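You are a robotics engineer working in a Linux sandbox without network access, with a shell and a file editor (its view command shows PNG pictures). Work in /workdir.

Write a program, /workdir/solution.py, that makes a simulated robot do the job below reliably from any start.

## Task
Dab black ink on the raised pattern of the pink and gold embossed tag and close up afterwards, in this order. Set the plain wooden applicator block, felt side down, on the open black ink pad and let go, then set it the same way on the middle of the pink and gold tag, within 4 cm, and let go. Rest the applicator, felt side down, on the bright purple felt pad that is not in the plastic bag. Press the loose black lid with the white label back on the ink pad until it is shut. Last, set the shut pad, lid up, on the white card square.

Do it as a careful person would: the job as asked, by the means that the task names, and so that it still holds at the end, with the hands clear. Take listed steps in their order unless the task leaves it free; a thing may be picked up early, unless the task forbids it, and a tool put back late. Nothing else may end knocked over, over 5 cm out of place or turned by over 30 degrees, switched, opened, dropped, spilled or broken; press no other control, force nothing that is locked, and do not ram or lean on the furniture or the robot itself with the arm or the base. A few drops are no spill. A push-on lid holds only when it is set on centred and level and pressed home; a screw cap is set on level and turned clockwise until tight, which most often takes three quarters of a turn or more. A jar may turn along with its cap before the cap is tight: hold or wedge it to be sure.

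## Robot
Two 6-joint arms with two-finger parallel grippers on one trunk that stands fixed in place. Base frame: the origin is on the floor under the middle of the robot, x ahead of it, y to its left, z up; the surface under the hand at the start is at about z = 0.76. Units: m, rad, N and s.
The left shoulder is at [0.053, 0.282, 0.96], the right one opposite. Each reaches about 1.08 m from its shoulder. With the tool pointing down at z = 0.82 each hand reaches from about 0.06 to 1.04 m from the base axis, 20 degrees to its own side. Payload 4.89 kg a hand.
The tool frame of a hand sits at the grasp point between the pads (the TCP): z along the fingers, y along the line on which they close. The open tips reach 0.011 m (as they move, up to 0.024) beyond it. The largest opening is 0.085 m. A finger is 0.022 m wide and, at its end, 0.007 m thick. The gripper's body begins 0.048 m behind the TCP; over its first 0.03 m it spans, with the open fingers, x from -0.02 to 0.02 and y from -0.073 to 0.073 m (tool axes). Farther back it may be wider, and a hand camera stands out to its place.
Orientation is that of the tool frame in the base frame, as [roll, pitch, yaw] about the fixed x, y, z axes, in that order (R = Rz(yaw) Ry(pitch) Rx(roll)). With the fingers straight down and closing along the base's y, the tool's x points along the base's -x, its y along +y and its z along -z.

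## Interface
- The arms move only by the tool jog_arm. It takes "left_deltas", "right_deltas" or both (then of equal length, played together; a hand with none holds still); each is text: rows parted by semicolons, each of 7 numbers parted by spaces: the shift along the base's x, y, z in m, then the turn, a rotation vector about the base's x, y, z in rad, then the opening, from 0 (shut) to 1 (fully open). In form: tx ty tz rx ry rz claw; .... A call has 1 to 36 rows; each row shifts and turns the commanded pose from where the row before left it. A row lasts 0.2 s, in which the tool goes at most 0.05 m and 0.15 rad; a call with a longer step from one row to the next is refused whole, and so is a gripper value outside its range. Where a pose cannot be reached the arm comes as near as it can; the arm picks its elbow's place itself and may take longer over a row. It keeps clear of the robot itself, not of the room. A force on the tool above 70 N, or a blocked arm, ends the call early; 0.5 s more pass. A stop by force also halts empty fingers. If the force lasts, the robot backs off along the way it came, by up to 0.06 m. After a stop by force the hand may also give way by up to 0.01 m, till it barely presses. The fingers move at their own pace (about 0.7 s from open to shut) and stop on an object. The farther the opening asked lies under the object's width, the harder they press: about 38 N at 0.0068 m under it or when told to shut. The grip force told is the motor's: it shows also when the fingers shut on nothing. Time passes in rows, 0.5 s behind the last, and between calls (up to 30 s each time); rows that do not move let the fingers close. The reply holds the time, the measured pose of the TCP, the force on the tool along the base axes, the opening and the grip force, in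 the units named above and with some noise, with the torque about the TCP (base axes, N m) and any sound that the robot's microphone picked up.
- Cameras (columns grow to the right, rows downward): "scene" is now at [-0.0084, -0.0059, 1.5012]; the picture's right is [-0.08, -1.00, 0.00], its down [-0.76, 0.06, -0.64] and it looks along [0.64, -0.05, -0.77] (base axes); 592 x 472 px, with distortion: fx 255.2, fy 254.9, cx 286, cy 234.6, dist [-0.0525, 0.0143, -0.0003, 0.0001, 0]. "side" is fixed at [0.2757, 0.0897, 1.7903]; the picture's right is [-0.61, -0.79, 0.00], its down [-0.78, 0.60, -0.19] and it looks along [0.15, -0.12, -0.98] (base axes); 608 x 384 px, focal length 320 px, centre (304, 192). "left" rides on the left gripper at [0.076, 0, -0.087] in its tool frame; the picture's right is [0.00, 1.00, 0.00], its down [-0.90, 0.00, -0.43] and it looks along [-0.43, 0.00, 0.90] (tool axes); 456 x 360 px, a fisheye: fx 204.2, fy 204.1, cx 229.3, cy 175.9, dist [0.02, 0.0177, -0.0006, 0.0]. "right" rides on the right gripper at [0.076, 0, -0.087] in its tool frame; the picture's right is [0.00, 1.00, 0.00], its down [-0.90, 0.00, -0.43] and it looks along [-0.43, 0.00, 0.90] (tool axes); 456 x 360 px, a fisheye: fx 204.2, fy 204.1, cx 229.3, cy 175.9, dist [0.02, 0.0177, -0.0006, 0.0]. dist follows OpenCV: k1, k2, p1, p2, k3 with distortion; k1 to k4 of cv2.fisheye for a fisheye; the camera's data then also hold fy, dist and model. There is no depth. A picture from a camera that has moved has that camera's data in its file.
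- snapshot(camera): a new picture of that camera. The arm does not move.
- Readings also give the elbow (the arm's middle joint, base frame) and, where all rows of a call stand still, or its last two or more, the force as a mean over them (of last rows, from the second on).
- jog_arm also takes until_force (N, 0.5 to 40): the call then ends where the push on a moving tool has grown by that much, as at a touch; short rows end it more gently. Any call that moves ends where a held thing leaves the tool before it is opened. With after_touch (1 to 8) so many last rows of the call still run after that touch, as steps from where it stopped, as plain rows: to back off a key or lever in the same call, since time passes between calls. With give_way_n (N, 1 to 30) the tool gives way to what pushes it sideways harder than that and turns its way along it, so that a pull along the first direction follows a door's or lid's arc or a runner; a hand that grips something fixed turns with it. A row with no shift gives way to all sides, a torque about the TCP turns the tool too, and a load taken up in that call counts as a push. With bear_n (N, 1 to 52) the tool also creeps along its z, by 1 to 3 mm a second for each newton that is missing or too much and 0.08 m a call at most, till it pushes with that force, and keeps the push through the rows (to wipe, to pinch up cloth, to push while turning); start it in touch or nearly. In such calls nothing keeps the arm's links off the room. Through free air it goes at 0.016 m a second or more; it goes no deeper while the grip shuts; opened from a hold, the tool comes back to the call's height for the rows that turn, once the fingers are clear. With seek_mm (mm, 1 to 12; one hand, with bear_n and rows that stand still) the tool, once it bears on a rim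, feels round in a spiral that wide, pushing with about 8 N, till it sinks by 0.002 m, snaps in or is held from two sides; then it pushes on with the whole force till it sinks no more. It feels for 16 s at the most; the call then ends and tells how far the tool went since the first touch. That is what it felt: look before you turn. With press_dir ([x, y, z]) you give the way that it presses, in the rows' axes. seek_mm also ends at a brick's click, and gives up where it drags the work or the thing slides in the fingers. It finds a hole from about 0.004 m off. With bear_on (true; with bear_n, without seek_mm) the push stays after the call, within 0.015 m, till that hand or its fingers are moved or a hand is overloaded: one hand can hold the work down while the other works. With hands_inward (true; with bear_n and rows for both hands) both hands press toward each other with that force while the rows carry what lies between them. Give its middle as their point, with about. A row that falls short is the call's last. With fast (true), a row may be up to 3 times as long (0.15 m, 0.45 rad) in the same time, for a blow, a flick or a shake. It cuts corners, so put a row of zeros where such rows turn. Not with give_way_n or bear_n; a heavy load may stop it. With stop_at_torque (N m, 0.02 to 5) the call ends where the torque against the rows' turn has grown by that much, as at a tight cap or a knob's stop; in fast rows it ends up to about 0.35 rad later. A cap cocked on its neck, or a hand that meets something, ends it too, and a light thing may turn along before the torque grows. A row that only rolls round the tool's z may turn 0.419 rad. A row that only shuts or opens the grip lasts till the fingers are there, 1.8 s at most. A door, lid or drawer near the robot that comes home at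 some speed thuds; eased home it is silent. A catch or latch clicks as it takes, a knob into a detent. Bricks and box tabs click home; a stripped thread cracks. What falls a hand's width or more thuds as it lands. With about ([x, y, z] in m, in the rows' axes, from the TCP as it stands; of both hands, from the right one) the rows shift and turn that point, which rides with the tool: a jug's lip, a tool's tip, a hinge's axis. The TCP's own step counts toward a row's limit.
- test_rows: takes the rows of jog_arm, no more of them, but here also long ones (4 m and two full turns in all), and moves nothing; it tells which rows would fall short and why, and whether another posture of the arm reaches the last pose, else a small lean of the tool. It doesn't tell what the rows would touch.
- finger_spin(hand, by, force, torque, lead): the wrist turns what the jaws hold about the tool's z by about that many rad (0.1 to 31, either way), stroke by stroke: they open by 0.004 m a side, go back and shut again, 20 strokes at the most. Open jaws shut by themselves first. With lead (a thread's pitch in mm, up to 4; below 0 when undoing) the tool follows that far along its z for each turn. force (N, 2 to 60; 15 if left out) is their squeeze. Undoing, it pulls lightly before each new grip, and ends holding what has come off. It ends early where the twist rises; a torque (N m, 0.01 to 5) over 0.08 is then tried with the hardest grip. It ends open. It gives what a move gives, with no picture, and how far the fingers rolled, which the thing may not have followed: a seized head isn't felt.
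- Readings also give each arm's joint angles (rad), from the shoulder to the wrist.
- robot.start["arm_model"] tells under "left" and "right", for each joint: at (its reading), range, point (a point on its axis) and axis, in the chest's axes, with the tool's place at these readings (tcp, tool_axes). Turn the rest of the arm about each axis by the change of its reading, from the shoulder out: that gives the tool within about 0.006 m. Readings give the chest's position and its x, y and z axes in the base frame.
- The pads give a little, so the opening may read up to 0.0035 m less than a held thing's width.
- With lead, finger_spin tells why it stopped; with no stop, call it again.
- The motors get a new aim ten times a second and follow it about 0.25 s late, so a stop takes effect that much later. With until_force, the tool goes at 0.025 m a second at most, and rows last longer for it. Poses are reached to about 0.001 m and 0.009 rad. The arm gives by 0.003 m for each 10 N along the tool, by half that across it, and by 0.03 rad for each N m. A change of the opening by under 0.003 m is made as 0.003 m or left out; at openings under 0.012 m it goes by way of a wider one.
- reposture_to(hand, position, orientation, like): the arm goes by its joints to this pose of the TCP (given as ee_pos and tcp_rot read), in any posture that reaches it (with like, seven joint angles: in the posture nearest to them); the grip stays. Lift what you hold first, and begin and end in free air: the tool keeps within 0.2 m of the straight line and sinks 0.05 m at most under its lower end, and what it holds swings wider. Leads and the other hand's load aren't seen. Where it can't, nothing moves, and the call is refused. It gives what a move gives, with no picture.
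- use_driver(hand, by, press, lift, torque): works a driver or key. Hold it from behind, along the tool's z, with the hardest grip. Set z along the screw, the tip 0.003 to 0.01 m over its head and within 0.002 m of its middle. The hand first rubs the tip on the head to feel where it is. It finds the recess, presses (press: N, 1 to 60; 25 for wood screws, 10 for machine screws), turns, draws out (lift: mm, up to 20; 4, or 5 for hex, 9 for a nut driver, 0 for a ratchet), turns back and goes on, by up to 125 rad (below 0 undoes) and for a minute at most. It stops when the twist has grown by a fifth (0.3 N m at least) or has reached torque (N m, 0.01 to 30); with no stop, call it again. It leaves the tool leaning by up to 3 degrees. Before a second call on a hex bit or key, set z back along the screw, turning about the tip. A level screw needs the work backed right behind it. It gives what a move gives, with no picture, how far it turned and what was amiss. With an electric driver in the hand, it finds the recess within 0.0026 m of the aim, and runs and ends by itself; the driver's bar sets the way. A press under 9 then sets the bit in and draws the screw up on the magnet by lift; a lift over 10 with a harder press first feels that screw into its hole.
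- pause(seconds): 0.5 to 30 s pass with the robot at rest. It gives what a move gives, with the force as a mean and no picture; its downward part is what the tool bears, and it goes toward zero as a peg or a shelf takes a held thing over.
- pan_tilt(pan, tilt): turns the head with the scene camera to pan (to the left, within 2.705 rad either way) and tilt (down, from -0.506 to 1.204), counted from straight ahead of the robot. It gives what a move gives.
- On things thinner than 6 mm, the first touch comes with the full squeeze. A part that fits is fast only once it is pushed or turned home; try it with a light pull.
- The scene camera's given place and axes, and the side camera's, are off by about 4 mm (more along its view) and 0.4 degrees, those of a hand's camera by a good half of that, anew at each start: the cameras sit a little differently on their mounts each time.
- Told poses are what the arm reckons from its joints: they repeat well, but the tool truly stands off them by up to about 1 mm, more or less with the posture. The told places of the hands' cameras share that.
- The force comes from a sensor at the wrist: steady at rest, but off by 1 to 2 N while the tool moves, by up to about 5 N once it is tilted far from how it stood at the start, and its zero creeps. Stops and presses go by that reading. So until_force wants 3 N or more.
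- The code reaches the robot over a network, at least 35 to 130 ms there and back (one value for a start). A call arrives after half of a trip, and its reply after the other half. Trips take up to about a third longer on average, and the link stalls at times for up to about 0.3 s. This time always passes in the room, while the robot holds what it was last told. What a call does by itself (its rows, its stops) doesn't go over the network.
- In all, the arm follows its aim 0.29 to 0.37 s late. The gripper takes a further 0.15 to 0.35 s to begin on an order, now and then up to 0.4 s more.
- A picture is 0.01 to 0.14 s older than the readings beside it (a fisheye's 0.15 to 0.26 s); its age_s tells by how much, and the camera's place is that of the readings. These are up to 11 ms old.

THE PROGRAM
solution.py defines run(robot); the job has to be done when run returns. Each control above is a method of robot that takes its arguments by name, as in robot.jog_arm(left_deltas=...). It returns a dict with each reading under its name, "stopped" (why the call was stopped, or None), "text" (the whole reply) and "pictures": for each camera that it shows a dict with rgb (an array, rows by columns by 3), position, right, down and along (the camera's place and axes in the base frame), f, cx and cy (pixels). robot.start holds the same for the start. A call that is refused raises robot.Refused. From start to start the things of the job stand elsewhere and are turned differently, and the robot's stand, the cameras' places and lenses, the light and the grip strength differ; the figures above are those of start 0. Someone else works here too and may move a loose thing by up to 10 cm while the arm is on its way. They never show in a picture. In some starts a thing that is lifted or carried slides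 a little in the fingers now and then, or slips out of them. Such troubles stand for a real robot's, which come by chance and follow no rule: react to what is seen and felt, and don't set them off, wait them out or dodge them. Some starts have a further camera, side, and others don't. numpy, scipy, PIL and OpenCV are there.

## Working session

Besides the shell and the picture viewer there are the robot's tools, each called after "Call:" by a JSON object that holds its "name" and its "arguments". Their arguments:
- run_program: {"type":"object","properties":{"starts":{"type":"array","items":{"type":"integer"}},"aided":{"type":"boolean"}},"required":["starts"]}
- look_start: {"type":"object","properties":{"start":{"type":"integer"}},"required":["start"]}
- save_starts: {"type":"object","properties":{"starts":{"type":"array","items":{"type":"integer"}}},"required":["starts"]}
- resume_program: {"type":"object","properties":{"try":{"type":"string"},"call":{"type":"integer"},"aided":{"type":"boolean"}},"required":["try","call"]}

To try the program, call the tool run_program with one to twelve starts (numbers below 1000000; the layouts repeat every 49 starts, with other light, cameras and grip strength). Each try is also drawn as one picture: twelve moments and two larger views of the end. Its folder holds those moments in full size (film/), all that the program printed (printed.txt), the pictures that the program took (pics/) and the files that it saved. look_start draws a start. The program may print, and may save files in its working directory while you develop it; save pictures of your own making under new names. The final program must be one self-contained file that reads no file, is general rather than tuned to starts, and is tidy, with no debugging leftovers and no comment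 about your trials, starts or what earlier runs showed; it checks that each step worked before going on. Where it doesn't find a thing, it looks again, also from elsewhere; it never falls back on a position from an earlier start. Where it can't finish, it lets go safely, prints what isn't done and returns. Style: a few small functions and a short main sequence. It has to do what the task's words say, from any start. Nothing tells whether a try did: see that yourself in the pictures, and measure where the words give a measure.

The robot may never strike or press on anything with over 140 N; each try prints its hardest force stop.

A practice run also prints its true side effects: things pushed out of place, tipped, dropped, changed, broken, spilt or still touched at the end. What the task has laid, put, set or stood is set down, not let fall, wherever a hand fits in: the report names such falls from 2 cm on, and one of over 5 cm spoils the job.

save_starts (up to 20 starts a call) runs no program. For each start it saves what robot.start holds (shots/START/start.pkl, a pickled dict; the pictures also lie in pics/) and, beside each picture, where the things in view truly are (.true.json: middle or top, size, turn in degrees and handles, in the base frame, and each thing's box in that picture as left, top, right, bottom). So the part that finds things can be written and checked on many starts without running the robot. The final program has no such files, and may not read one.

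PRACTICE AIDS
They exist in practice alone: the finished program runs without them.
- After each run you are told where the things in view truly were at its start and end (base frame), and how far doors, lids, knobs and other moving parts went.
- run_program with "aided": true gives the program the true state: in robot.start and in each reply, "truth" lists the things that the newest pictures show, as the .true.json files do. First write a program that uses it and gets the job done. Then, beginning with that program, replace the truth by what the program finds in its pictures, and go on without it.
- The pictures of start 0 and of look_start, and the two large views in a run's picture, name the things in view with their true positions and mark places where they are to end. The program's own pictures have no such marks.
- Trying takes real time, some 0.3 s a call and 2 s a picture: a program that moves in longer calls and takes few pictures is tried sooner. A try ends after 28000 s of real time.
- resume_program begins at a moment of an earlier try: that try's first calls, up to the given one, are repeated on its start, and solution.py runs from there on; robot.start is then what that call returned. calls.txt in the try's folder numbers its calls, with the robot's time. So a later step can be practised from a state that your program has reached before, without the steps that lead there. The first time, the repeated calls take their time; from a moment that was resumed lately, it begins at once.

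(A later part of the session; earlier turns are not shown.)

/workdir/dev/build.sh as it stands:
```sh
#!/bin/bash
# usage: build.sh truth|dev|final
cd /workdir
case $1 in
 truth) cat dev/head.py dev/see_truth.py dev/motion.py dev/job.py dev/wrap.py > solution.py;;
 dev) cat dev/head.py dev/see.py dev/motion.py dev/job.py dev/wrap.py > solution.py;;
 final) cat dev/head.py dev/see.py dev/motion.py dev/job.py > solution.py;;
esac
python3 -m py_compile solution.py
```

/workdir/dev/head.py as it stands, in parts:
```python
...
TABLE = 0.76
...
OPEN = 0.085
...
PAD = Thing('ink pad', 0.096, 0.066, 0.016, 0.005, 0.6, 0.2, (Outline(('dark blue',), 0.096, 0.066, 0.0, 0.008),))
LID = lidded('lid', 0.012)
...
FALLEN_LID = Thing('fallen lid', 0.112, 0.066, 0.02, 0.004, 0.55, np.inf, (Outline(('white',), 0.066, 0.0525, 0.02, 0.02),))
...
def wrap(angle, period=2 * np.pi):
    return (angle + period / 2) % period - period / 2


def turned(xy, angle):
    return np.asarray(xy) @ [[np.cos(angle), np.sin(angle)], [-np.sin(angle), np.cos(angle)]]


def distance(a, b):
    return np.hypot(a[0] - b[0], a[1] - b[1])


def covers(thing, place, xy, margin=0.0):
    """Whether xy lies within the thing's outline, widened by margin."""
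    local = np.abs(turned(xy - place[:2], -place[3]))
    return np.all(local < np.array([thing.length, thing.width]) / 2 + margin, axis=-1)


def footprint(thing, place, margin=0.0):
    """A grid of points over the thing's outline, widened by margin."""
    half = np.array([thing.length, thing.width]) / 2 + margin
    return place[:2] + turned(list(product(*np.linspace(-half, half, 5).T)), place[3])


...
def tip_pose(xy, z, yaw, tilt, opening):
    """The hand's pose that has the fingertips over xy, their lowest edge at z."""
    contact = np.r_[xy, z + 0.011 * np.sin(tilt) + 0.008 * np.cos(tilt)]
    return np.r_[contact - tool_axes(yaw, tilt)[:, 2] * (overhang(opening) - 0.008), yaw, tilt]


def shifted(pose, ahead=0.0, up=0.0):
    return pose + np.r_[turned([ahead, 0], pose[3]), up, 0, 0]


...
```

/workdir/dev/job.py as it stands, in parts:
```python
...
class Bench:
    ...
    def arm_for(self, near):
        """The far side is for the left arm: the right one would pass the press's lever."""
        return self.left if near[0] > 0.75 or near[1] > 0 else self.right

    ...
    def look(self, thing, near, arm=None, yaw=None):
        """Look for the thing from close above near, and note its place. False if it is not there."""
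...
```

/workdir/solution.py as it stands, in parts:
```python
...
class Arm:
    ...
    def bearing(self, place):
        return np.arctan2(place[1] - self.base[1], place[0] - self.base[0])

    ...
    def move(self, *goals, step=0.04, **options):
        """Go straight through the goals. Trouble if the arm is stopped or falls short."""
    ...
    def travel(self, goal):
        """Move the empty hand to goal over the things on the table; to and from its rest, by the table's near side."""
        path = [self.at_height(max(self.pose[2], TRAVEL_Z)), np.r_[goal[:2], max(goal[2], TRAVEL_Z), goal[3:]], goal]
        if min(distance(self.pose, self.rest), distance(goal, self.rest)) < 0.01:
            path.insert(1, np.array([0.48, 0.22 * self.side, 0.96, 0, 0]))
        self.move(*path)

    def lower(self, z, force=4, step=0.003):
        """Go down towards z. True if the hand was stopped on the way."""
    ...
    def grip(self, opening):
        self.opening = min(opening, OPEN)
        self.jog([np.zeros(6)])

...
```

```bash
cd /workdir/dev; cat job.py
```

```text
# ---------------------------------------------------------------- keeping track of the table

SWEEP = np.array([*product((0.4, 0.52), (-0.3, -0.1, 0.1, 0.3)), *product([0.64], (-0.18, 0.0, 0.18)),
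                  *product((0.76, 0.88, 1.0), (0.0, 0.18))])


class Bench:
    """The robot at the table, and the places where it last saw the things."""

    def __init__(self, robot):
        self.robot = robot
        self.arms = self.left, self.right = Arm(robot, 'left'), Arm(robot, 'right')
        self.places = {}    # of the things that are taken to be still where they were seen
        self.last_seen = {}
        self.overview = self.close_up = self.sheet = None
        self.grasp = None   # while a thing is in the fingers
        self.failures = 0   # of the present step

    def other(self, arm):
        return self.right if arm is self.left else self.left

    def arm_for(self, near):
        """The far side is for the left arm: the right one would pass the press's lever."""
        return self.left if near[0] > 0.75 or near[1] > 0 else self.right

    def aside(self):
        """0 at first, then -1 and 1 by turns: after a failure things are looked at from elsewhere."""
        return (-1) ** self.failures if self.failures else 0

    def survey(self):
        """Take in the whole table with the head camera."""
        self.robot.pan_tilt(pan=0.12 * self.aside(), tilt=0.85)
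        self.overview = self.robot.snapshot(camera='scene')['pictures']['scene']
        self.sheet = candidates(self.overview, SHEET)[0]

    def floor(self, thing, xy):
        """The height of what the thing would stand on at xy."""
        return TABLE + max([other.height for other, place in self.places.items()
                            if other.height < thing.height and covers(other, place, xy)], default=0)

    def look(self, thing, near, arm=None, yaw=None):
        """Look for the thing from close above near, and note its place. False if it is not there."""
        arm = arm or self.arm_for(near)
        self.places.pop(thing, None)
        self.other(arm).park()
        for _ in range(3):
            pose = viewpoint(arm, near, yaw, 0.03 * self.aside())
            if pose is None:
                break
            arm.opening = OPEN
            arm.travel(pose)
            self.close_up = arm.picture()
            place = recognise(self.close_up, thing, near[:2], self.floor(thing, near[:2]))
            if place is None:
                break
            if distance(place, near) < 0.025 and place[2] == self.floor(thing, place[:2]):
                self.places[thing] = self.last_seen[thing] = place
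                break
            near = place
        return thing in self.places

    def find(self, thing):
        """The thing's place. Unless it is known, the likely spots are looked at, and then the whole table."""
        if thing not in self.places:
            spots = candidates(self.overview, thing) + list(SWEEP)
            require(any(self.look(thing, near) for near in spots), 'the %s is not to be seen' % thing.name)
        return self.places[thing]

    def pad_is_open(self):
        """Whether the bare ink pad shows where it stood, or where the head camera suggests."""
        return any(self.look(PAD, near) for near in [self.last_seen[PAD]] + candidates(self.overview, PAD)[:1])

    def let_go(self):
        """Put back whatever is still held, and take the hands away."""
        if self.grasp:
            arm, width, take = self.grasp[:3]
            if arm.holds(width):
                height = max(arm.pose[2], take[2] + CARRY / 2)
                arm.move(arm.at_height(height), np.r_[take[:2], height, take[3:]], step=0.025)
                arm.lower(take[2] - 0.01)
            self.release()
        for arm in sorted(self.arms, key=lambda arm: arm.opening):
            arm.park()

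    def release(self):
        arm = self.grasp.arm
        arm.grip(self.grasp.width + 0.014)
        self.grasp = None
        arm.move(shifted(arm.pose, up=0.04))


def viewpoint(arm, near, yaw, aside):
    """The most upright pose in reach from which the hand camera sees the spot near, clear of the fingers."""
    for tilt in np.arange(0, 0.75, 0.12):
        for heading in [yaw] * (yaw is not None) + [arm.bearing(near)]:
            pose = np.r_[near[:2] + turned([0.02 - 0.12 * np.tan(tilt), aside], heading), TRAVEL_Z, heading, tilt]
            if arm.reaches(pose):
                return pose
    return None


# ---------------------------------------------------------------- planning

Grasp = namedtuple('Grasp', 'arm width take leave turn slide')
Slide = namedtuple('Slide', 'pin path')


def plan_slide(sheet, arm, place):
    """Where the other hand holds the craft sheet down, and the way along which this one draws the felt off it."""
    inner = np.array([SHEET.length, SHEET.width]) / 2 - 0.025
    wanted = turned(place[:2] + [0.02, -0.085 * arm.side] - sheet[:2], -sheet[3])
    spot = sheet[:2] + turned(np.clip(wanted, -inner, inner), sheet[3])
    if (place[1] - spot[1]) * arm.side < 0.075:
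        return None
    way = (place[:2] - spot) / distance(place, spot)
    length = next(far for far in np.arange(0.07, 0.5, 0.01) if not covers(SHEET, sheet, place[:2] + far * way, 0.04))
    stages = (0, 0.015), (min(0.06, length - 0.04), 0.025), (length - 0.03, 0.028), (length, CARRY)
    path = np.array([np.r_[far * way, up, 0, 0] for far, up in stages])
    return Slide(tip_pose(spot, TABLE, 1.13 * arm.side, 0.6, 0), path)


def plan_push(arm, lid, pad, heading):
    """The hand's poses before and after it pushes the lid off the ink pad: at table level, unless it crosses the pad."""
    steps = turned(np.c_[np.arange(0, 0.3, 0.002), np.zeros(150)], heading)
    shift = next(step for step in steps if not covers(PAD, pad, footprint(FALLEN_LID, lid) + step, 0.025).any())
    start, end = (lid[:2] - steps[covers(FALLEN_LID, lid, lid[:2] - steps, margin)][-1] for margin in (0.018, 0.005))
    crosses = covers(PAD, pad, np.linspace(start, end + shift), 0.01).any()
    z = TABLE + 0.002 + PAD.height * crosses
    yaw = arm.bearing(lid) + wrap(heading + np.pi / 2 - arm.bearing(lid), np.pi)
    return tip_pose(start, z, yaw, 0, 0), tip_pose(end + shift, z, yaw, 0, 0)


def grasps(bench, thing, target, arm):
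    """The ways for this arm to take the thing and to leave it on the target, each with a cost."""
    start, goal = bench.find(thing), bench.find(target)
    small = thing is APPLICATOR
    clearance = 0.008 if small else thing.height - 0.009   # the ink pad is taken by its lid
    on_sheet = small and start[2] == TABLE and covers(SHEET, bench.sheet, start[:2], 0.045)
    slide = plan_slide(bench.sheet, arm, start) if on_sheet else None
    turns = np.arange(0, 2 * np.pi, np.pi / (6 if small else 1 if thing is LID else 2))
    for quarter, tilt in product(range(0, 4, 1 if small else 2), np.arange(0, 0.9, 0.09)):
        width = thing.length if quarter % 2 else thing.width
        off = wrap(start[3] + quarter * np.pi / 2 - arm.bearing(start))
        take = tip_pose(start[:2], start[2] + clearance, arm.bearing(start) + off, tilt, width)
        cost = (6 * tilt + 0.4 * (quarter % 2) + (1.5 if on_sheet else 0.3) * off ** 2 + 2 * distance(arm.base, start)
                + 100 * (on_sheet and not slide))
        for turn in turns:
            off = wrap(goal[3] + turn + quarter * np.pi / 2 - arm.bearing(goal))
            leave = tip_pose(goal[:2], goal[2] + target.height + clearance, arm.bearing(goal) + off, tilt, width)
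            askew = abs(wrap(turn, np.pi)) if target in (PAD, FELT) else 0
            yield (cost + 1.5 * askew + 0.3 * off ** 2 + 2 * distance(arm.base, goal),
                   Grasp(arm, width, take, leave, turn, slide))


def plan(bench, thing, target, arms):
    """The cheapest grasp whose poses are all in reach."""
    reaches = lru_cache(None)(lambda arm, *pose: arm.reaches(np.array(pose)))
    options = [option for arm in arms for option in grasps(bench, thing, target, arm)]
    for _, grasp in sorted(options, key=lambda option: option[0]):
        poses = [grasp.take, shifted(grasp.take, up=TRAVEL_Z - grasp.take[2]), shifted(grasp.leave, OVERSHOOT, CARRY)]
        if grasp.slide:
            poses.append(grasp.take + grasp.slide.path[-1])
        if all(reaches(grasp.arm, *pose) for pose in poses):
            return grasp
    raise Trouble('no grasp of the %s is in reach' % thing.name)


# ---------------------------------------------------------------- the steps

NUDGES = [np.zeros(4)] + [sign * nudge for nudge in np.diag([0.0013, 0.0013, 0, 0.02])[[0, 1, 3]] for sign in (1, -1)]


def pick(bench, thing, target):
    """Take a fresh look at the thing and grip it. Returns the place that it had."""
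    grasp = plan(bench, thing, target, bench.arms)
    arm = grasp.arm
    if thing is LID:   # it has to fit closely, so the same camera sees both parts
        require(bench.look(PAD, bench.find(PAD), arm, grasp.leave[3]), 'the ink pad is gone')
    require(bench.look(thing, bench.find(thing), arm, grasp.take[3]), 'the %s is gone' % thing.name)
    grasp = plan(bench, thing, target, [arm])
    place = bench.places.pop(thing)
    arm.opening = grasp.width + 0.014
    arm.travel(shifted(grasp.take, up=0.03))
    if arm.lower(grasp.take[2], force=5, step=0.005):
        require(arm.pose[2] - grasp.take[2] < 0.012, 'the hand met something over the %s' % thing.name)
        arm.move(shifted(arm.pose, up=0.002))
    arm.grip(grasp.width - 0.008)
    bench.grasp = grasp._replace(take=arm.pose)
    require(arm.holds(grasp.width), 'the grip missed the %s' % thing.name)
    return place


def draw_off_sheet(bench):
    """The felt clings to the craft sheet: hold the sheet down and draw the felt off it slowly."""
    arm, helper = bench.grasp.arm, bench.other(bench.grasp.arm)
    pin, path = bench.grasp.slide.pin, bench.grasp.take + bench.grasp.slide.path
    arm.move(path[0], step=0.002)
    helper.opening = 0
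    helper.travel(shifted(pin, up=0.025))
    helper.lower(pin[2] - 0.01, step=0.002)
    helper.move(shifted(helper.pose, up=-0.003), step=0.002)
    arm.move(*path[1:], step=0.001)
    helper.park()


def set_down(bench, thing, target, taken_at, nudge=NUDGES[0]):
    """Carry the thing over, line it up with the target in one picture of both, and lower it till it touches."""
    arm, width, take, leave, turn, _ = bench.grasp
    height = take[2] - taken_at[2] + TABLE + CARRY
    arm.move(arm.at_height(height), shifted(np.r_[leave[:2], height, leave[3:]], OVERSHOOT), step=0.025)
    require(arm.holds(width), 'the %s slipped' % thing.name)
    picture, carried = arm.picture(), taken_along(taken_at, take, arm.pose)
    if thing is LID:
        carried = lid_in_fingers(picture, carried)
    last_seen = bench.places.pop(target)
    goal = confirm(picture, target, last_seen, (thing, carried))
    require(goal is not None or (bench.failures and thing is not LID), 'the %s has moved' % target.name)
    goal = bench.places[target] = last_seen if goal is None else goal
    yaw = carried[3] + wrap(goal[3] + turn - carried[3], np.pi)
    arm.move(taken_along(arm.pose, carried, np.r_[goal[:2], carried[2], yaw] + nudge), step=0.02)
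    require(arm.lower(leave[2] - 0.014, force=3.5, step=0.002), 'the %s met nothing' % thing.name)


def check_placed(bench, arm, thing, target):
    """See that the thing stands where the target was, and that the target has not gone from under it."""
    goal = bench.places[target]
    stands = bench.look(thing, goal, arm, arm.pose[3]) and distance(bench.places[thing], goal) < 0.012
    seen = recognise(bench.close_up, target, goal[:2], TABLE)
    if seen is not None and distance(seen, goal) > 0.02:
        del bench.places[target]
    require(stands and target in bench.places, 'the %s is not on the %s' % (thing.name, target.name))


def dab(bench, target):
    """Set the applicator on the target and let go."""
    taken_at = pick(bench, APPLICATOR, target)
    arm = bench.grasp.arm
    if bench.grasp.slide:
        draw_off_sheet(bench)
    set_down(bench, APPLICATOR, target, taken_at)
    bench.release()
    check_placed(bench, arm, APPLICATOR, target)


def shut_pad(bench):
    """Press the lid on the ink pad until it snaps in. If it doesn't, lift it and set it on a little differently."""
    taken_at = pick(bench, LID, PAD)
    arm = bench.grasp.arm
    for nudge in NUDGES:
        set_down(bench, LID, PAD, taken_at, nudge)
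        arm.lower(arm.pose[2] - 0.024, force=25, step=0.0007)
        if 'snap' in arm.reply['text']:
            bench.release()
            require(bench.look(SHUT_PAD, bench.places.pop(PAD), arm, arm.pose[3]), 'the ink pad is gone')
            return
    raise Trouble('the lid did not snap in')


def free_lid(bench):
    """If the lid has fallen on or against the ink pad, push it clear with the fingertips."""
    for _ in range(3):
        pad = bench.last_seen[PAD]
        arm = bench.arm_for(pad)
        if not any(bench.look(FALLEN_LID, pad[:2] + turned([far, 0], arm.bearing(pad)), arm) for far in (0, 0.08)):
            return
        lid = bench.places.pop(FALLEN_LID)
        if distance(lid, pad) < 0.012 or not covers(PAD, pad, footprint(FALLEN_LID, lid), 0.015).any():
            return
        start, end = min((plan_push(arm, lid, pad, lid[3] + quarter * np.pi / 2) for quarter in range(4)),
                         key=lambda push: 10 * push[0][2] + distance(*push))
        arm.opening = 0
        arm.travel(shifted(start, up=0.03))
        if not arm.lower(start[2]):
            arm.move(end, step=0.005, until_force=8)
        bench.look(PAD, pad, arm)


def put_pad_on_card(bench):
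    """Lifting the pad by its lid also proves that it is shut."""
    taken_at = pick(bench, SHUT_PAD, CARD)
    arm, leave = bench.grasp.arm, bench.grasp.leave
    set_down(bench, SHUT_PAD, CARD, taken_at)
    whole = arm.pose[2] > leave[2] - 0.005
    bench.release()
    check_placed(bench, arm, SHUT_PAD, CARD)
    require(whole and not bench.look(PAD, taken_at, arm), 'the lid came without the pad')


STEPS = [('set the applicator on the ink pad', lambda bench: dab(bench, PAD)),
         ('set the applicator on the tag', lambda bench: dab(bench, TAG)),
         ('rest the applicator on the purple felt', lambda bench: dab(bench, FELT)),
         ('shut the ink pad', shut_pad),
         ('set the ink pad on the card', put_pad_on_card)]
SHUTTING = 3


def run(robot):
    bench, step = Bench(robot), 0
    for attempt in range(20):
        try:
            if bench.failures or not attempt:
                bench.let_go()
                bench.survey()
                if step >= SHUTTING:
                    bench.places.clear()
                    if step == SHUTTING:
                        free_lid(bench)
                    step = SHUTTING if bench.pad_is_open() else SHUTTING + 1
            STEPS[step][1](bench)
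            step, bench.failures = step + 1, 0
        except (Trouble, robot.Refused) as trouble:
            print('Could not %s: %s' % (STEPS[step][0], trouble))
            bench.failures += 1
        if step == len(STEPS) or bench.failures == 6:
            break
    try:
        bench.let_go()
    except (Trouble, robot.Refused) as trouble:
        print('Could not put the hands away: %s' % trouble)
    for what, _ in STEPS[step:]:
        print('Not done: %s.' % what)
```

```bash
cd /workdir/dev; cat see.py; cat motion.py; cat wrap.py; cat exp_drop.py
```

```text
# ---------------------------------------------------------------- seeing

def tints(rgb):
    """Colour measures, each scaled so that a clear edge of its things is a step of 1 or more."""
    rgb = rgb.astype(np.float32)
    red, green, blue = np.moveaxis(np.log(rgb + 10), -1, 0)
    reddish, yellowish = np.moveaxis(-np.diff(np.log(rgb + 25)), -1, 0).copy()
    grey = rgb.mean(axis=2)
    bright = np.log(grey + 10)
    white = grey / np.percentile(grey, 99) / 0.3
    bluish = (blue - (red + green) / 2) / 0.1
    return {'bright': bright / 0.5,
            'white': white,
            'dark': -white,
            'blue': bluish,
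            'dark blue': bluish - 8 * np.maximum(bright - np.median(bright[grey > 8]) - 0.7, 0),
            'teal': (np.median(reddish) - reddish) / 0.2,
            'yellow': yellowish / 0.12,
            'orange': np.maximum(reddish + yellowish - np.median(reddish + yellowish) - 0.25, 0) / 0.25,
            'purple': (np.minimum(red, blue) - green) / 0.4,
            'speckled': cv2.medianBlur(cv2.blur(np.abs(reddish - cv2.medianBlur(reddish, 5)), (3, 3)), 5) / 0.025}


class View:
    """A picture with its camera, less the parts that are to be left out."""

    def __init__(self, picture):
        self.picture = picture
        self.position = np.array(picture['position'])
        self.axes = np.array([picture['right'], picture['down'], picture['along']])
        self.tints = tints(picture['rgb'])
        self.hidden = np.zeros(picture['rgb'].shape[:2], np.uint8)
        self.blurred = {}

    def project(self, points):
        x, y, z = np.moveaxis((points - self.position) @ self.axes.T, -1, 0)
        camera, k = self.picture, self.picture['dist']
        if camera['model'] == 'fisheye':
            radius = np.hypot(x, y) + 1e-9
            angle = np.arctan2(radius, z)
            scale = angle * np.polyval([k[3], k[2], k[1], k[0], 1], angle ** 2) / radius
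        else:
            z = np.maximum(z, 0.01)
            scale = np.polyval([k[4], k[1], k[0], 1], (x * x + y * y) / z ** 2) / z
        return np.stack([camera['f'] * scale * x + camera['cx'], camera['fy'] * scale * y + camera['cy']], -1)

    def pixel(self, place):
        """The size of a pixel at this place."""
        return np.linalg.norm(place[:3] - self.position) / self.picture['f']

    def without_hand(self):
        """Leave out the fingers, and the black around a hand camera's circle."""
        down, right = (np.indices(self.hidden.shape).T - [self.picture['cy'], self.picture['cx']]).T / self.picture['f']
        self.hidden[(down > 0.08) | (np.hypot(down, right) > 1.06)] = 1
        return self

    def without_press(self):
        """Leave out the teal embossing press: it is too tall for a hand to look at anything on it."""
        teal = (cv2.GaussianBlur(self.tints['teal'], (0, 0), 1) > 1).astype(np.float32)
        self.hidden[cv2.GaussianBlur(teal, (0, 0), 8) > 0.25] = 1
        return self

    def without(self, thing, place):
        """Leave out what lies behind the thing."""
        points = np.vstack([np.insert(footprint(thing, place, 0.004), 2, place[2] + up, axis=1) for up in (0, thing.height)])
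        cv2.fillConvexPoly(self.hidden, cv2.convexHull(self.project(points).astype(np.int32)), 1)
        return self

    def sample(self, tint, blur, points):
        """The tint at these points, blurred by so many pixels; NaN where they can't be seen."""
        if (tint, blur) not in self.blurred:
            self.blurred[tint, blur] = np.where(self.hidden, np.nan, cv2.GaussianBlur(self.tints[tint], (0, 0), blur))
        pixels = np.moveaxis(self.project(points), -1, 0)[::-1]
        return map_coordinates(self.blurred[tint, blur], pixels, order=1, cval=np.nan)

    def steps(self, thing, places, gap, count):
        """How much more tint there is at gap inside the thing's outlines than outside: by place, side and point."""
        blur = round(max(0.7, 0.4 * gap / self.pixel(places.mean(axis=0))), 1)
        x, y, z, yaw = places.T[:, :, None, None]
        outward = np.exp(1j * yaw) * 1j ** np.arange(4)[:, None]
        found = []
        for outline in thing.outlines:
            half = np.array([outline.length, outline.width] * 2)[:, None] / 2
            along = (np.roll(half, 1) - gap) * np.linspace(-0.9, 0.9, count)
            edge = x + 1j * y + outline.offset * np.exp(1j * yaw) + outward * (half + 1j * along)
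            faces_camera = ((complex(*self.position[:2]) - edge) / outward).real > 0
            height = z + np.where(faces_camera, outline.bottom, outline.top)
            pairs = np.array([np.stack([xy.real, xy.imag, height], -1) for xy in (edge + gap * outward, edge - gap * outward)])
            found.append(np.max([np.diff(self.sample(tint, blur, pairs), axis=0)[0] for tint in outline.tints], axis=0))
        return np.concatenate(found, axis=1)

    def likeness(self, thing, places, gap, count=5):
        """Up to 1: how well the thing's sides in view show at these places. Also the share of them that is in view."""
        steps = np.tanh(self.steps(thing, places, gap, count))
        seen = np.isfinite(steps).sum(axis=2)
        mean = np.nansum(steps, axis=(1, 2)) / np.maximum(seen.sum(axis=1), 1)
        sides = np.sort(np.where(seen > count / 4, np.nansum(steps, axis=2) / np.maximum(seen, 1), 1))
        weakest = sides[:, :2 * len(thing.outlines) - 1].mean(axis=1)
        return (mean + weakest) / 2, seen.mean(axis=1) / count

    def mottling(self, thing, place):
        """How much lettering or pattern the thing's top shows. Grain along its length doesn't count."""
        grid = np.meshgrid(np.linspace(-0.37, 0.37, 29) * thing.length, np.linspace(-0.3, 0.3, 12) * thing.width)
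        top = self.sample('bright', 0.7, place[:3] + np.insert(turned(np.dstack(grid), place[3]), 2, thing.height, axis=2))
        ripple = top[:, 3:-3] - (top[:, :-6] + top[:, 6:]) / 2
        return np.sqrt(np.nansum(ripple ** 2) / max(np.isfinite(ripple).sum(), 1))

    def fit(self, thing, place, gap, free=(0, 1, 3)):
        """The place near this one at which the thing's outlines are sharpest. Only its free coordinates change."""
        units = np.diag([gap, gap, 2 * gap, 2 * gap / thing.length])[list(free)]
        seen = np.isfinite(self.steps(thing, place[None], 1.5 * gap, 24))

        def dullness(change):
            return -np.nansum(np.tanh(self.steps(thing, (place + change @ units)[None], gap, 24)[seen] / 4))

        simplex = np.vstack([np.zeros(len(units)), 0.7 * np.eye(len(units))])
        options = dict(initial_simplex=simplex, xatol=0.02, fatol=1)
        return place + minimize(dullness, simplex[0], method='Nelder-Mead', options=options).x @ units

    def refine(self, thing, place, free=(0, 1, 3)):
        for gap in np.geomspace(thing.gap, max(thing.gap / 5, 1.5 * self.pixel(place)), 3):
            place = self.fit(thing, place, gap, free)
        return place

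    def search(self, thing, low, high, z, gap):
        """The three likeliest places of the thing between the corners low and high, best first, with their likeness."""
        xy = np.array(list(product(*(np.arange(a, b, gap) for a, b in zip(low, high)))))
        tint = np.nan_to_num(self.sample(thing.outlines[0].tints[0], 2.0, np.insert(xy, 2, z + thing.height, axis=1)), nan=-99)
        xy = xy[np.argsort(-tint)[:int(0.4 * len(xy))]]
        yaws = np.arange(0, np.pi * (2 if thing.outlines[0].offset else 1), 2 * gap / thing.length)
        places = np.c_[np.repeat(xy, len(yaws), axis=0), np.full(len(xy) * len(yaws), z), np.tile(yaws, len(xy))]
        scores = np.concatenate([np.prod(self.likeness(thing, part, gap), axis=0) for part in np.array_split(places, 8)])
        found = []
        for _ in range(3):
            best = places[np.argmax(scores)]
            scores[distance(places.T, best) < thing.width] = -1
            place = self.fit(thing, best, gap)
            found.append((np.prod(self.likeness(thing, place[None], gap, 12)), place))
        return sorted(found, key=lambda entry: -entry[0])


def candidates(picture, thing):
    """Where the head camera's picture suggests that the thing is, the likeliest place first."""
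    view = View(picture).without_press()
    if thing is not APPLICATOR:
        return [place for _, place in view.search(thing, *WORK_AREA, TABLE, thing.width / 7)]
    # From afar the applicator is told from the other wooden things by its depth of colour.
    from_afar = thing._replace(outlines=[thing.outlines[0]._replace(tints=['orange'])])
    return sorted((place for _, place in view.search(from_afar, *WORK_AREA, TABLE, thing.gap)),
                  key=lambda place: -view.sample('orange', 1.0, place[:3] + [[0, 0, 0.02]])[0])


def recognise(picture, thing, near, z):
    """The thing's place in a hand camera's picture, if it is within 0.12 m of near."""
    view = View(picture).without_hand()
    for likeness, place in view.search(thing, near - 0.12, near + 0.12, z, thing.gap):
        place = view.refine(thing, place)
        if likeness > thing.least_likeness and view.mottling(thing, place) < thing.most_mottling:
            return place
    return None


def confirm(picture, thing, place, behind):
    """The thing's exact place, if what shows of it behind the carried thing has stayed where it was."""
    view = View(picture).without_hand().without(*behind)
    found = view.refine(thing, place, free=(0, 1))
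    likeness, share_seen = view.likeness(thing, found[None], thing.gap, 12)
    return found if likeness > 0.2 and share_seen > 0.15 and distance(found, place) < 0.005 + 2 * thing.gap else None


def lid_in_fingers(picture, expected):
    """The exact place of the carried lid, which may have slid a little."""
    return View(picture).refine(LID, expected, free=(0, 1, 2, 3))


# ---------------------------------------------------------------- arms

class Arm:
    """One hand, with its commanded pose and its latest readings."""

    def __init__(self, robot, name):
        self.robot, self.name = robot, name
        self.side = 1 if name == 'left' else -1
        self.model = robot.start['arm_model'][name]
        self.chest = np.array(robot.start['chest position'])
        self.base = self.chest + self.model['point'][0]
        self.reply = robot.start
        self.opening = OPEN
        self.pose = self.measured()
        self.rest = np.array([0.36, 0.52 * self.side, 1.0, 0, 0])

    def measured(self):
        axes = Rotation.from_euler('xyz', self.reply[self.name + '_tcp_rot']).as_matrix()
        return np.r_[self.reply[self.name + '_ee_pos'], np.arctan2(-axes[0, 1], axes[1, 1]), np.arcsin(-axes[2, 0])]

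    def holds(self, width):
        return abs(self.reply[self.name + '_gripper_width'] - width) < 0.004

    def bearing(self, place):
        return np.arctan2(place[1] - self.base[1], place[0] - self.base[0])

    def forward(self, joints):
        """The TCP, the tool's axes and the Jacobian at these joint angles."""
        turn, shift, axes, points = np.eye(3), self.chest, [], []
        for axis, point, angle in zip(self.model['axis'], self.model['point'], joints - self.model['at']):
            axes.append(turn @ axis)
            points.append(turn @ point + shift)
            joint = cv2.Rodrigues(np.multiply(axis, angle))[0]
            shift, turn = shift + turn @ (point - joint @ point), turn @ joint
        tcp = turn @ self.model['tcp'] + shift
        jacobian = np.c_[np.cross(axes, tcp - points), 0.3 * np.array(axes)].T
        return tcp, turn @ np.transpose(self.model['tool_axes']), jacobian

    def reaches(self, pose):
        """Whether the arm gets there with its elbow and wrist away from their ends."""
        joints, wanted = np.array(self.model['at']), tool_axes(*pose[3:])
        for _ in range(25):
            tcp, axes, jacobian = self.forward(joints)
            error = np.r_[pose[:3] - tcp, 0.3 * cv2.Rodrigues(wanted @ axes.T)[0].ravel()]
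            if np.linalg.norm(error) < 5e-4:
                return 0.25 < joints[3] < 2.8 and abs(joints[5] - np.pi / 2) < 1.1 and abs(joints[6]) < 2.3
            change = jacobian.T @ np.linalg.solve(jacobian @ jacobian.T + 1e-4 * np.eye(6), error)
            joints = np.clip(joints + change * min(1, 0.5 / np.abs(change).max()), *np.transpose(self.model['range']))
        return False

    def jog(self, rows, **options):
        text = ';'.join(' '.join('%.4f' % v for v in [*row, self.opening / OPEN]) for row in rows)
        self.reply = self.robot.jog_arm(**{self.name + '_deltas': text}, **options)

    def move(self, *goals, step=0.04, **options):
        """Go straight through the goals. Trouble if the arm is stopped or falls short."""
        path = [self.pose]
        for goal in goals:
            way = goal - path[-1]
            count = int(max(np.linalg.norm(way[:3]) / step, np.linalg.norm(way[3:]) / 0.14)) + 1
            path += list(np.linspace(path[-1], goal, count + 1)[1:])
        path = np.round(path, 4)   # as the robot rounds its rows
        for first in range(0, len(path) - 1, 36):
            part = path[first:first + 37]
            self.jog([np.r_[b[:3] - a[:3], cv2.Rodrigues(tool_axes(*b[3:]) @ tool_axes(*a[3:]).T)[0].ravel()]
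                      for a, b in zip(part, part[1:])], **options)
            self.pose = part[-1]
            if self.reply['stopped'] or np.linalg.norm(self.measured()[:3] - self.pose[:3]) > 0.008:
                self.pose = self.measured()
                raise Trouble(self.reply['stopped'] or 'the %s hand fell short' % self.name)

    def at_height(self, z):
        return np.r_[self.pose[:2], z, self.pose[3:]]

    def travel(self, goal):
        """Move the empty hand to goal over the things on the table; to and from its rest, by the table's near side."""
        path = [self.at_height(max(self.pose[2], TRAVEL_Z)), np.r_[goal[:2], max(goal[2], TRAVEL_Z), goal[3:]], goal]
        if min(distance(self.pose, self.rest), distance(goal, self.rest)) < 0.01:
            path.insert(1, np.array([0.48, 0.22 * self.side, 0.96, 0, 0]))
        self.move(*path)

    def lower(self, z, force=4, step=0.003):
        """Go down towards z. True if the hand was stopped on the way."""
        start = self.pose
        try:
            self.move(self.at_height(z), step=step, until_force=force)
        except Trouble:
            self.pose = np.r_[start[:2], self.pose[2], start[3:]]
            return True
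        return False

    def grip(self, opening):
        self.opening = min(opening, OPEN)
        self.jog([np.zeros(6)])

    def park(self):
        """Stand aside, clear of the work and of the scene camera's view."""
        if distance(self.pose, self.rest) > 0.01:
            self.travel(self.rest)

    def picture(self):
        return self.robot.snapshot(camera=self.name)['pictures'][self.name]




# ---- development wrapper: logs calls, keeps pictures with the truth
import pickle, builtins, time
TRUE={}; RECORD=[]; LOG=None
NAMES={'applicator':'wooden ink applicator','ink pad':'black ink pad','lid':'ink pad lid','fallen lid':'ink pad lid','shut ink pad':'black ink pad','tag':'inked embossed tag','purple felt':'purple felt pad','card':'white mount board square','craft sheet':'stained craft sheet'}
def true_place(thing,T=None):
    T=TRUE if T is None else T
    t=T.get(NAMES[thing.name])
    if t is None:
        REF={'fluted lid':(0.621,0.339),'foil tape roll':(0.706,0.397),'press lever':(0.818,-0.385),'upper die':(0.762,-0.385),'purple felt pad':(0.866,0.124),'stained craft sheet':(0.698,0.125)}
        n=next((n for n in REF if n in T),None)
        if n and thing.name in('lid','craft sheet'):
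            off=np.round((np.array(T[n]['centre'][:2])-REF[n])/0.05)*0.05
            return np.r_[off+(0.42,0),TABLE,np.pi/2] if thing.name=='lid' else np.r_[off+(0.698,0.125),TABLE,0.064]
        return None
    if 'own_corners' in t:
        c=np.array(t['own_corners'])[:,:2]; d=max(c[1]-c[0],c[3]-c[0] if len(c)>3 else c[2]-c[1],key=np.linalg.norm); yaw=np.arctan2(d[1],d[0]); z=TABLE
        if thing.name=='craft sheet': return np.r_[c.mean(0),z,yaw]
    else: yaw=np.radians(t['yaw'])+(np.pi/2 if thing.name=='tag' else 0); z=t['foot_top_z'][0]-(0.003 if thing.name=='applicator' else 0)
    return np.r_[t['centre'][:2],z,yaw]
def log(*a):
    if LOG: builtins.print(*a,file=LOG,flush=True)
class Spy:
    def __init__(s,robot): s.r=robot; s.start=robot.start; s.Refused=robot.Refused; s.n=0; s.last=robot.start; s.note(robot.start)
    def note(s,o):
        for t in o.get('truth') or []:
            n=t['name']
            if n in TRUE and n not in('clean felt pad','bottle cap',"applicator's hook tape",'used brown applicator felt') and np.linalg.norm(np.subtract(t['centre'],TRUE[n]['centre']))>0.003:
                log('   MOVED',n,TRUE[n]['centre'],TRUE[n].get('yaw'),'->',t['centre'],t.get('yaw'),t.get('tilt'),t.get('top_z'))
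            TRUE[n]=t
        for c,p in (o.get('pictures') or {}).items():
            p['truth']={n:t for n,t in TRUE.items() if n in NAMES.values() or n=='used brown applicator felt'}; p['shown']=[t['name'] for t in o.get('truth') or []]; p['cam']=c; p['n']=s.n
            p['readings']={k:v for k,v in s.last.items() if k.startswith(c+'_') or k=='t'}
    def __getattr__(s,name):
        def call(**k):
            o=getattr(s.r,name)(**k); s.n+=1
            if 'left_ee_pos' in o: s.last=o
            if name=='jog_arm':
                h='left' if 'left_deltas' in k else 'right'
                extra=[l[:130] for l in o['text'].split('\n') if not l.startswith(('left_','right_','t:','chest','head','left joints','right joints'))]
                R=Rotation.from_euler('xyz',o[h+'_tcp_rot']).as_matrix()
                log(s.n,h[0],k[h+'_deltas'].count(';')+1,k.get('until_force',''),'t',o['t'],o[h+'_ee_pos'],np.round(np.degrees([np.arctan2(-R[0,1],R[1,1]),np.arcsin(-R[2,0])]),1),o[h+'_wrist_force'],o[h+'_gripper_width'],*extra)
            else: log(s.n,name,k)
            s.note(o); return o
        return call
def recorded(name):
    f=globals()[name]
    def g(picture,*a):
        t0=time.process_time(); out=f(picture,*a)
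        thing,a=(LID,a) if name=='lid_in_fingers' else (a[0],a[1:]); tp=true_place(thing); kw={}
        if name=='confirm': kw={'behind':(a[1][0].name,a[1][1])}; a=a[:1]
        RECORD.append(dict(fn=name,pic=picture,thing=thing.name,args=a,kw=kw,out=out,true=tp))
        o=out[0] if name=='candidates' else out; e=''
        if o is not None and tp is not None: e='err %.1f mm %.1f deg'%(distance(o,tp)*1e3,np.degrees(wrap(o[3]-tp[3],np.pi/2 if thing is CARD else np.pi)))
        log('  ',name,thing.name,None if out is None else np.round(out,4).tolist(),'true',None if tp is None else np.round(tp,3).tolist(),e,'%.1fs'%(time.process_time()-t0))
        return out
    globals()[name]=g
job=run
def run(robot):
    global LOG
    TRUE.clear(); RECORD.clear(); LOG=open('log.txt','w')
    if not globals().get('_done'):
        globals()['_done']=True
        for n in ('candidates','recognise','confirm','lid_in_fingers'): recorded(n)
        globals()['print']=lambda *a: (log('PRINT',*a),builtins.print(str(a[0])[:150]))
        p0=plan
        def plan2(*a):
            t0=time.process_time(); g=p0(*a); log('   PLAN',a[1].name,a[2].name,g.arm.name,g.width,np.round(g.take,3),np.round(g.leave,3),round(g.turn,2),g.slide and np.round([g.slide.pin[:2],g.take[:2]+g.slide.path[-1][:2]],3).tolist(),'%.1fs'%(time.process_time()-t0)); return g
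        globals()['plan']=plan2
    spy=Spy(robot)
    try:
        job(spy)
        if TRUE:
            spy.snapshot(camera='scene')
            log('END',*[(n,TRUE[n]['centre'],TRUE[n].get('foot_top_z')) for n in ('wooden ink applicator','used brown applicator felt','purple felt pad','black ink pad','ink pad lid','white mount board square') if n in TRUE])
            robot.pan_tilt(pan=0.0,tilt=-0.4)
    finally:
        pickle.dump(RECORD,open('record.pkl','wb'))

def job(robot):
    bench=Bench(robot); bench.survey()
    cases=[(0.0,0.05,0.1),(0.07,0.0,0.0),(0.0,0.025,0.0),(0.04,-0.04,0.4),(-0.03,0.005,0.1),(0.0,-0.062,0.0),(0.085,0.01,0),(0.006,0.005,0.05)]
    for ox,oy,oyaw in cases:
        try:
            taken=pick(bench,LID,PAD); arm,width,take,leave,turn,_=bench.grasp
            h=take[2]-taken[2]+TABLE+CARRY; pad=bench.places[PAD]
            arm.move(arm.at_height(h),np.r_[leave[:2]+turned([ox,oy],pad[3]),h,leave[3]+oyaw,leave[4]],step=0.025)
            bench.release(); bench.let_go(); bench.survey(); bench.places.clear()
            f=lambda: [(TRUE[n]['centre'],TRUE[n].get('yaw'),TRUE[n].get('tilt')) for n in ('ink pad lid','black ink pad')]
            log('CASE',ox,oy,oyaw,f())
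            free_lid(bench); o=bench.pad_is_open(); log('CASE after',f(),o)
        except Trouble as t:
            log('CASE trouble',t)
            if 'seen' in str(t): break
            bench.let_go(); bench.survey(); bench.places.clear()
    bench.let_go()
```

```bash
cd /workdir/dev; python3 - <<'E'
s=open('job.py').read()
a=s.index('def plan_push'); b=s.index('def grasps')
s=s[:a]+s[b:]
a=s.index('def free_lid'); b=s.index('def put_pad_on_card')
s=s[:a]+'''def push_off(arm, lid, pad):
    """Push the lid outward with the fingertips, which skim the ink pad."""
    line = np.linspace(pad[:2] - 0.1 * direction(pad, lid), pad[:2] + 0.2 * direction(pad, lid), 150)
    yaw = arm.bearing(lid) + wrap(np.arctan2(*direction(pad, lid) * [1, -1]) - arm.bearing(lid), np.pi)
    start, end = (tip_pose(xy, TABLE + PAD.height + 0.002, yaw, 0, 0)
                  for xy in (line[covers(FALLEN_LID, lid, line, 0.018)][0], line[covers(PAD, pad, line, 0.02)][-1]))
    arm.opening = 0
    arm.travel(shifted(start, up=0.03))
    if not arm.lower(start[2]):
        arm.move(end, step=0.005, until_force=8)


def lift_off(arm, take, way):
    """Grip the lid and lay it down a little farther out."""
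    arm.opening = OPEN
    arm.travel(shifted(take, up=0.03))
    if not arm.lower(take[2]):
        arm.grip(LID.width - 0.008)
        arm.move(shifted(take, up=0.018), shifted(take, up=0.018) + np.r_[0.06 * way, 0, 0, 0], step=0.01)
        arm.lower(take[2])
        arm.grip(OPEN)


def free_lid(bench):
    """If the lid has fallen on or against the ink pad, get it clear: by its outer end, where the fingers have room."""
    for _ in range(3):
        pad = bench.last_seen[PAD]
        arm = bench.arm_for(pad)
        if not any(bench.look(FALLEN_LID, pad[:2] + turned([far, 0], arm.bearing(pad)), arm) for far in (0, 0.08)):
            return
        lid = bench.places.pop(FALLEN_LID)
        if distance(lid, pad) < 0.012 or not covers(PAD, pad, footprint(FALLEN_LID, lid), 0.015).any():
            return
        end = max(lid[:2] + turned([[0.025, 0], [-0.025, 0]], lid[3]), key=lambda xy: distance(xy, pad))
        if covers(PAD, pad, end + turned([[0, 0.046], [0, -0.046]], lid[3]), 0.012).any():
            push_off(arm, lid, pad)
        else:
            yaw = arm.bearing(lid) + wrap(lid[3] - arm.bearing(lid), np.pi)
            lift_off(arm, tip_pose(end, TABLE + 0.003, yaw, 0, LID.width), direction(pad, lid))
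        bench.look(PAD, pad, arm)


'''+s[b:]
s=s.replace("way = (place[:2] - spot) / distance(place, spot)","way = direction(spot, place)")
open('job.py','w').write(s)
h=open('head.py').read()
h=h.replace('''def covers(''','''def direction(a, b):
    return (b[:2] - a[:2]) / distance(a, b)


def covers(''')
open('head.py','w').write(h)
E
cd /workdir; dev/build.sh dev; cat dev/exp_drop.py >> solution.py; python3 -m py_compile solution.py; ls runs | tail -8; cat dev/lg.sh
```

```text
025_start158
026_start148
027_start148
028_start148
029_start148
030_start148
031_start148
032_start148
#!/bin/bash
# lg.sh run pattern before after
grep -v "snapshot\|candidates\|pan_tilt" /workdir/runs/$1/log.txt | sed 's/stopped in row/STOP/; s/the force on the tool changed.*/force/; s/; the commanded.*//; s/wooden ink //; s/None None/-/g; s/ 0\.0s$//' | cut -c1-${W:-165} | grep -B$3 -A$4 -m${M:-9} "$2"
```

Call:
{"name": "run_program", "arguments": {"starts": [148], "aided": true}}

```text
start 148: the program ran to its end; ended at 371 s after 180 calls; force stops 0; side effects: none; picture: runs/033_start148/film.png
truly, at the start (base frame, m): wooden ink applicator middle [0.937, 0.068, 0.773], turned 156.0 degrees; black ink pad middle [0.572, -0.227, 0.768], turned -23.0 degrees; inked embossed tag middle [0.352, 0.228, 0.761], turned -79.0 degrees; purple felt pad middle [0.866, 0.124, 0.761], its own corners [[0.841, 0.131, 0.761], [0.866, 0.103, 0.761], [0.886, 0.113, 0.761], [0.868, 0.147, 0.761]], 100% lying open; white mount board square middle [0.318, -0.231, 0.761], turned -133.0 degrees; press lever middle [0.818, -0.385, 0.997], turned to -0.0 degrees (shut 0.0, open 80.0); upper die middle [0.762, -0.385, 0.848], slid to -0.0 (shut 0.0, open 0.038); embossing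 press middle [0.77, -0.385, 0.837], turned -90.0 degrees; smooth foil tag middle [0.78, -0.211, 0.761], turned -94.0 degrees; stained craft sheet middle [0.698, 0.125, 0.76], its own corners [[0.552, 0.226, 0.76], [0.566, 0.006, 0.76], [0.844, 0.024, 0.76], [0.83, 0.244, 0.76]], 100% lying open; fluted lid middle [0.621, 0.339, 0.78], turned -120.0 degrees; embossed silver tag middle [0.755, -0.099, 0.761], turned -82.0 degrees; speckled grey felt pad middle [0.776, 0.245, 0.762], its own corners [[0.753, 0.261, 0.761], [0.754, 0.232, 0.762], [0.798, 0.23, 0.762], [0.798, 0.258, 0.761]], 100% lying open; black felt pad middle [0.794, 0.208, 0.762], its own corners [[0.775, 0.223, 0.762], [0.775, 0.195, 0.762], [0.811, 0.192, 0.762], [0.817, 0.222, 0.762]], 100% lying open; green felt pad middle [0.744, 0.335, 0.77], its own corners [[0.723, 0.345, 0.766], [0.739, 0.313, 0.771], [0.764, 0.323, 0.774], [0.751, 0.357, 0.77]], 100% lying open; tan felt pad middle [0.74, 0.337, 0.767], its own corners [[0.722, 0.353, 0.763], [0.734, 0.316, 0.768], [0.757, 0.323, 0.771], [0.749, 0.359, 0.766]], 100% lying open
truly, at the end (base frame, m): wooden ink applicator middle [0.937, 0.068, 0.773], turned 156.0 degrees; black ink pad middle [0.556, -0.255, 0.768], turned -23.0 degrees; inked embossed tag middle [0.352, 0.228, 0.761], turned -79.0 degrees; purple felt pad middle [0.866, 0.124, 0.761], its own corners [[0.841, 0.131, 0.761], [0.866, 0.103, 0.761], [0.886, 0.113, 0.761], [0.868, 0.147, 0.761]], 100% lying open; white mount board square middle [0.318, -0.231, 0.761], turned -133.0 degrees; ink pad lid middle [0.528, -0.314, 0.77], turned 157.0 degrees; fluted lid middle [0.621, 0.339, 0.78], turned -120.0 degrees; embossing powder jar middle [0.621, 0.339, 0.771], turned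 -120.0 degrees; foil tape roll middle [0.706, 0.397, 0.768], turned -90.0 degrees
truly, parts that move: press lever turns from 0 (shut) to 80 (open) degrees: -0 at the start, -0 to -0 on the way, -0 at the end; upper die slides from 0 (shut) to 38 (open) mm: -0 at the start, -0 to -0 on the way, -0 at the end; heat tool switch slides from 0 (shut) to 10 (open) mm: 0 at the start, 0 to 0 on the way, 0 at the end
```

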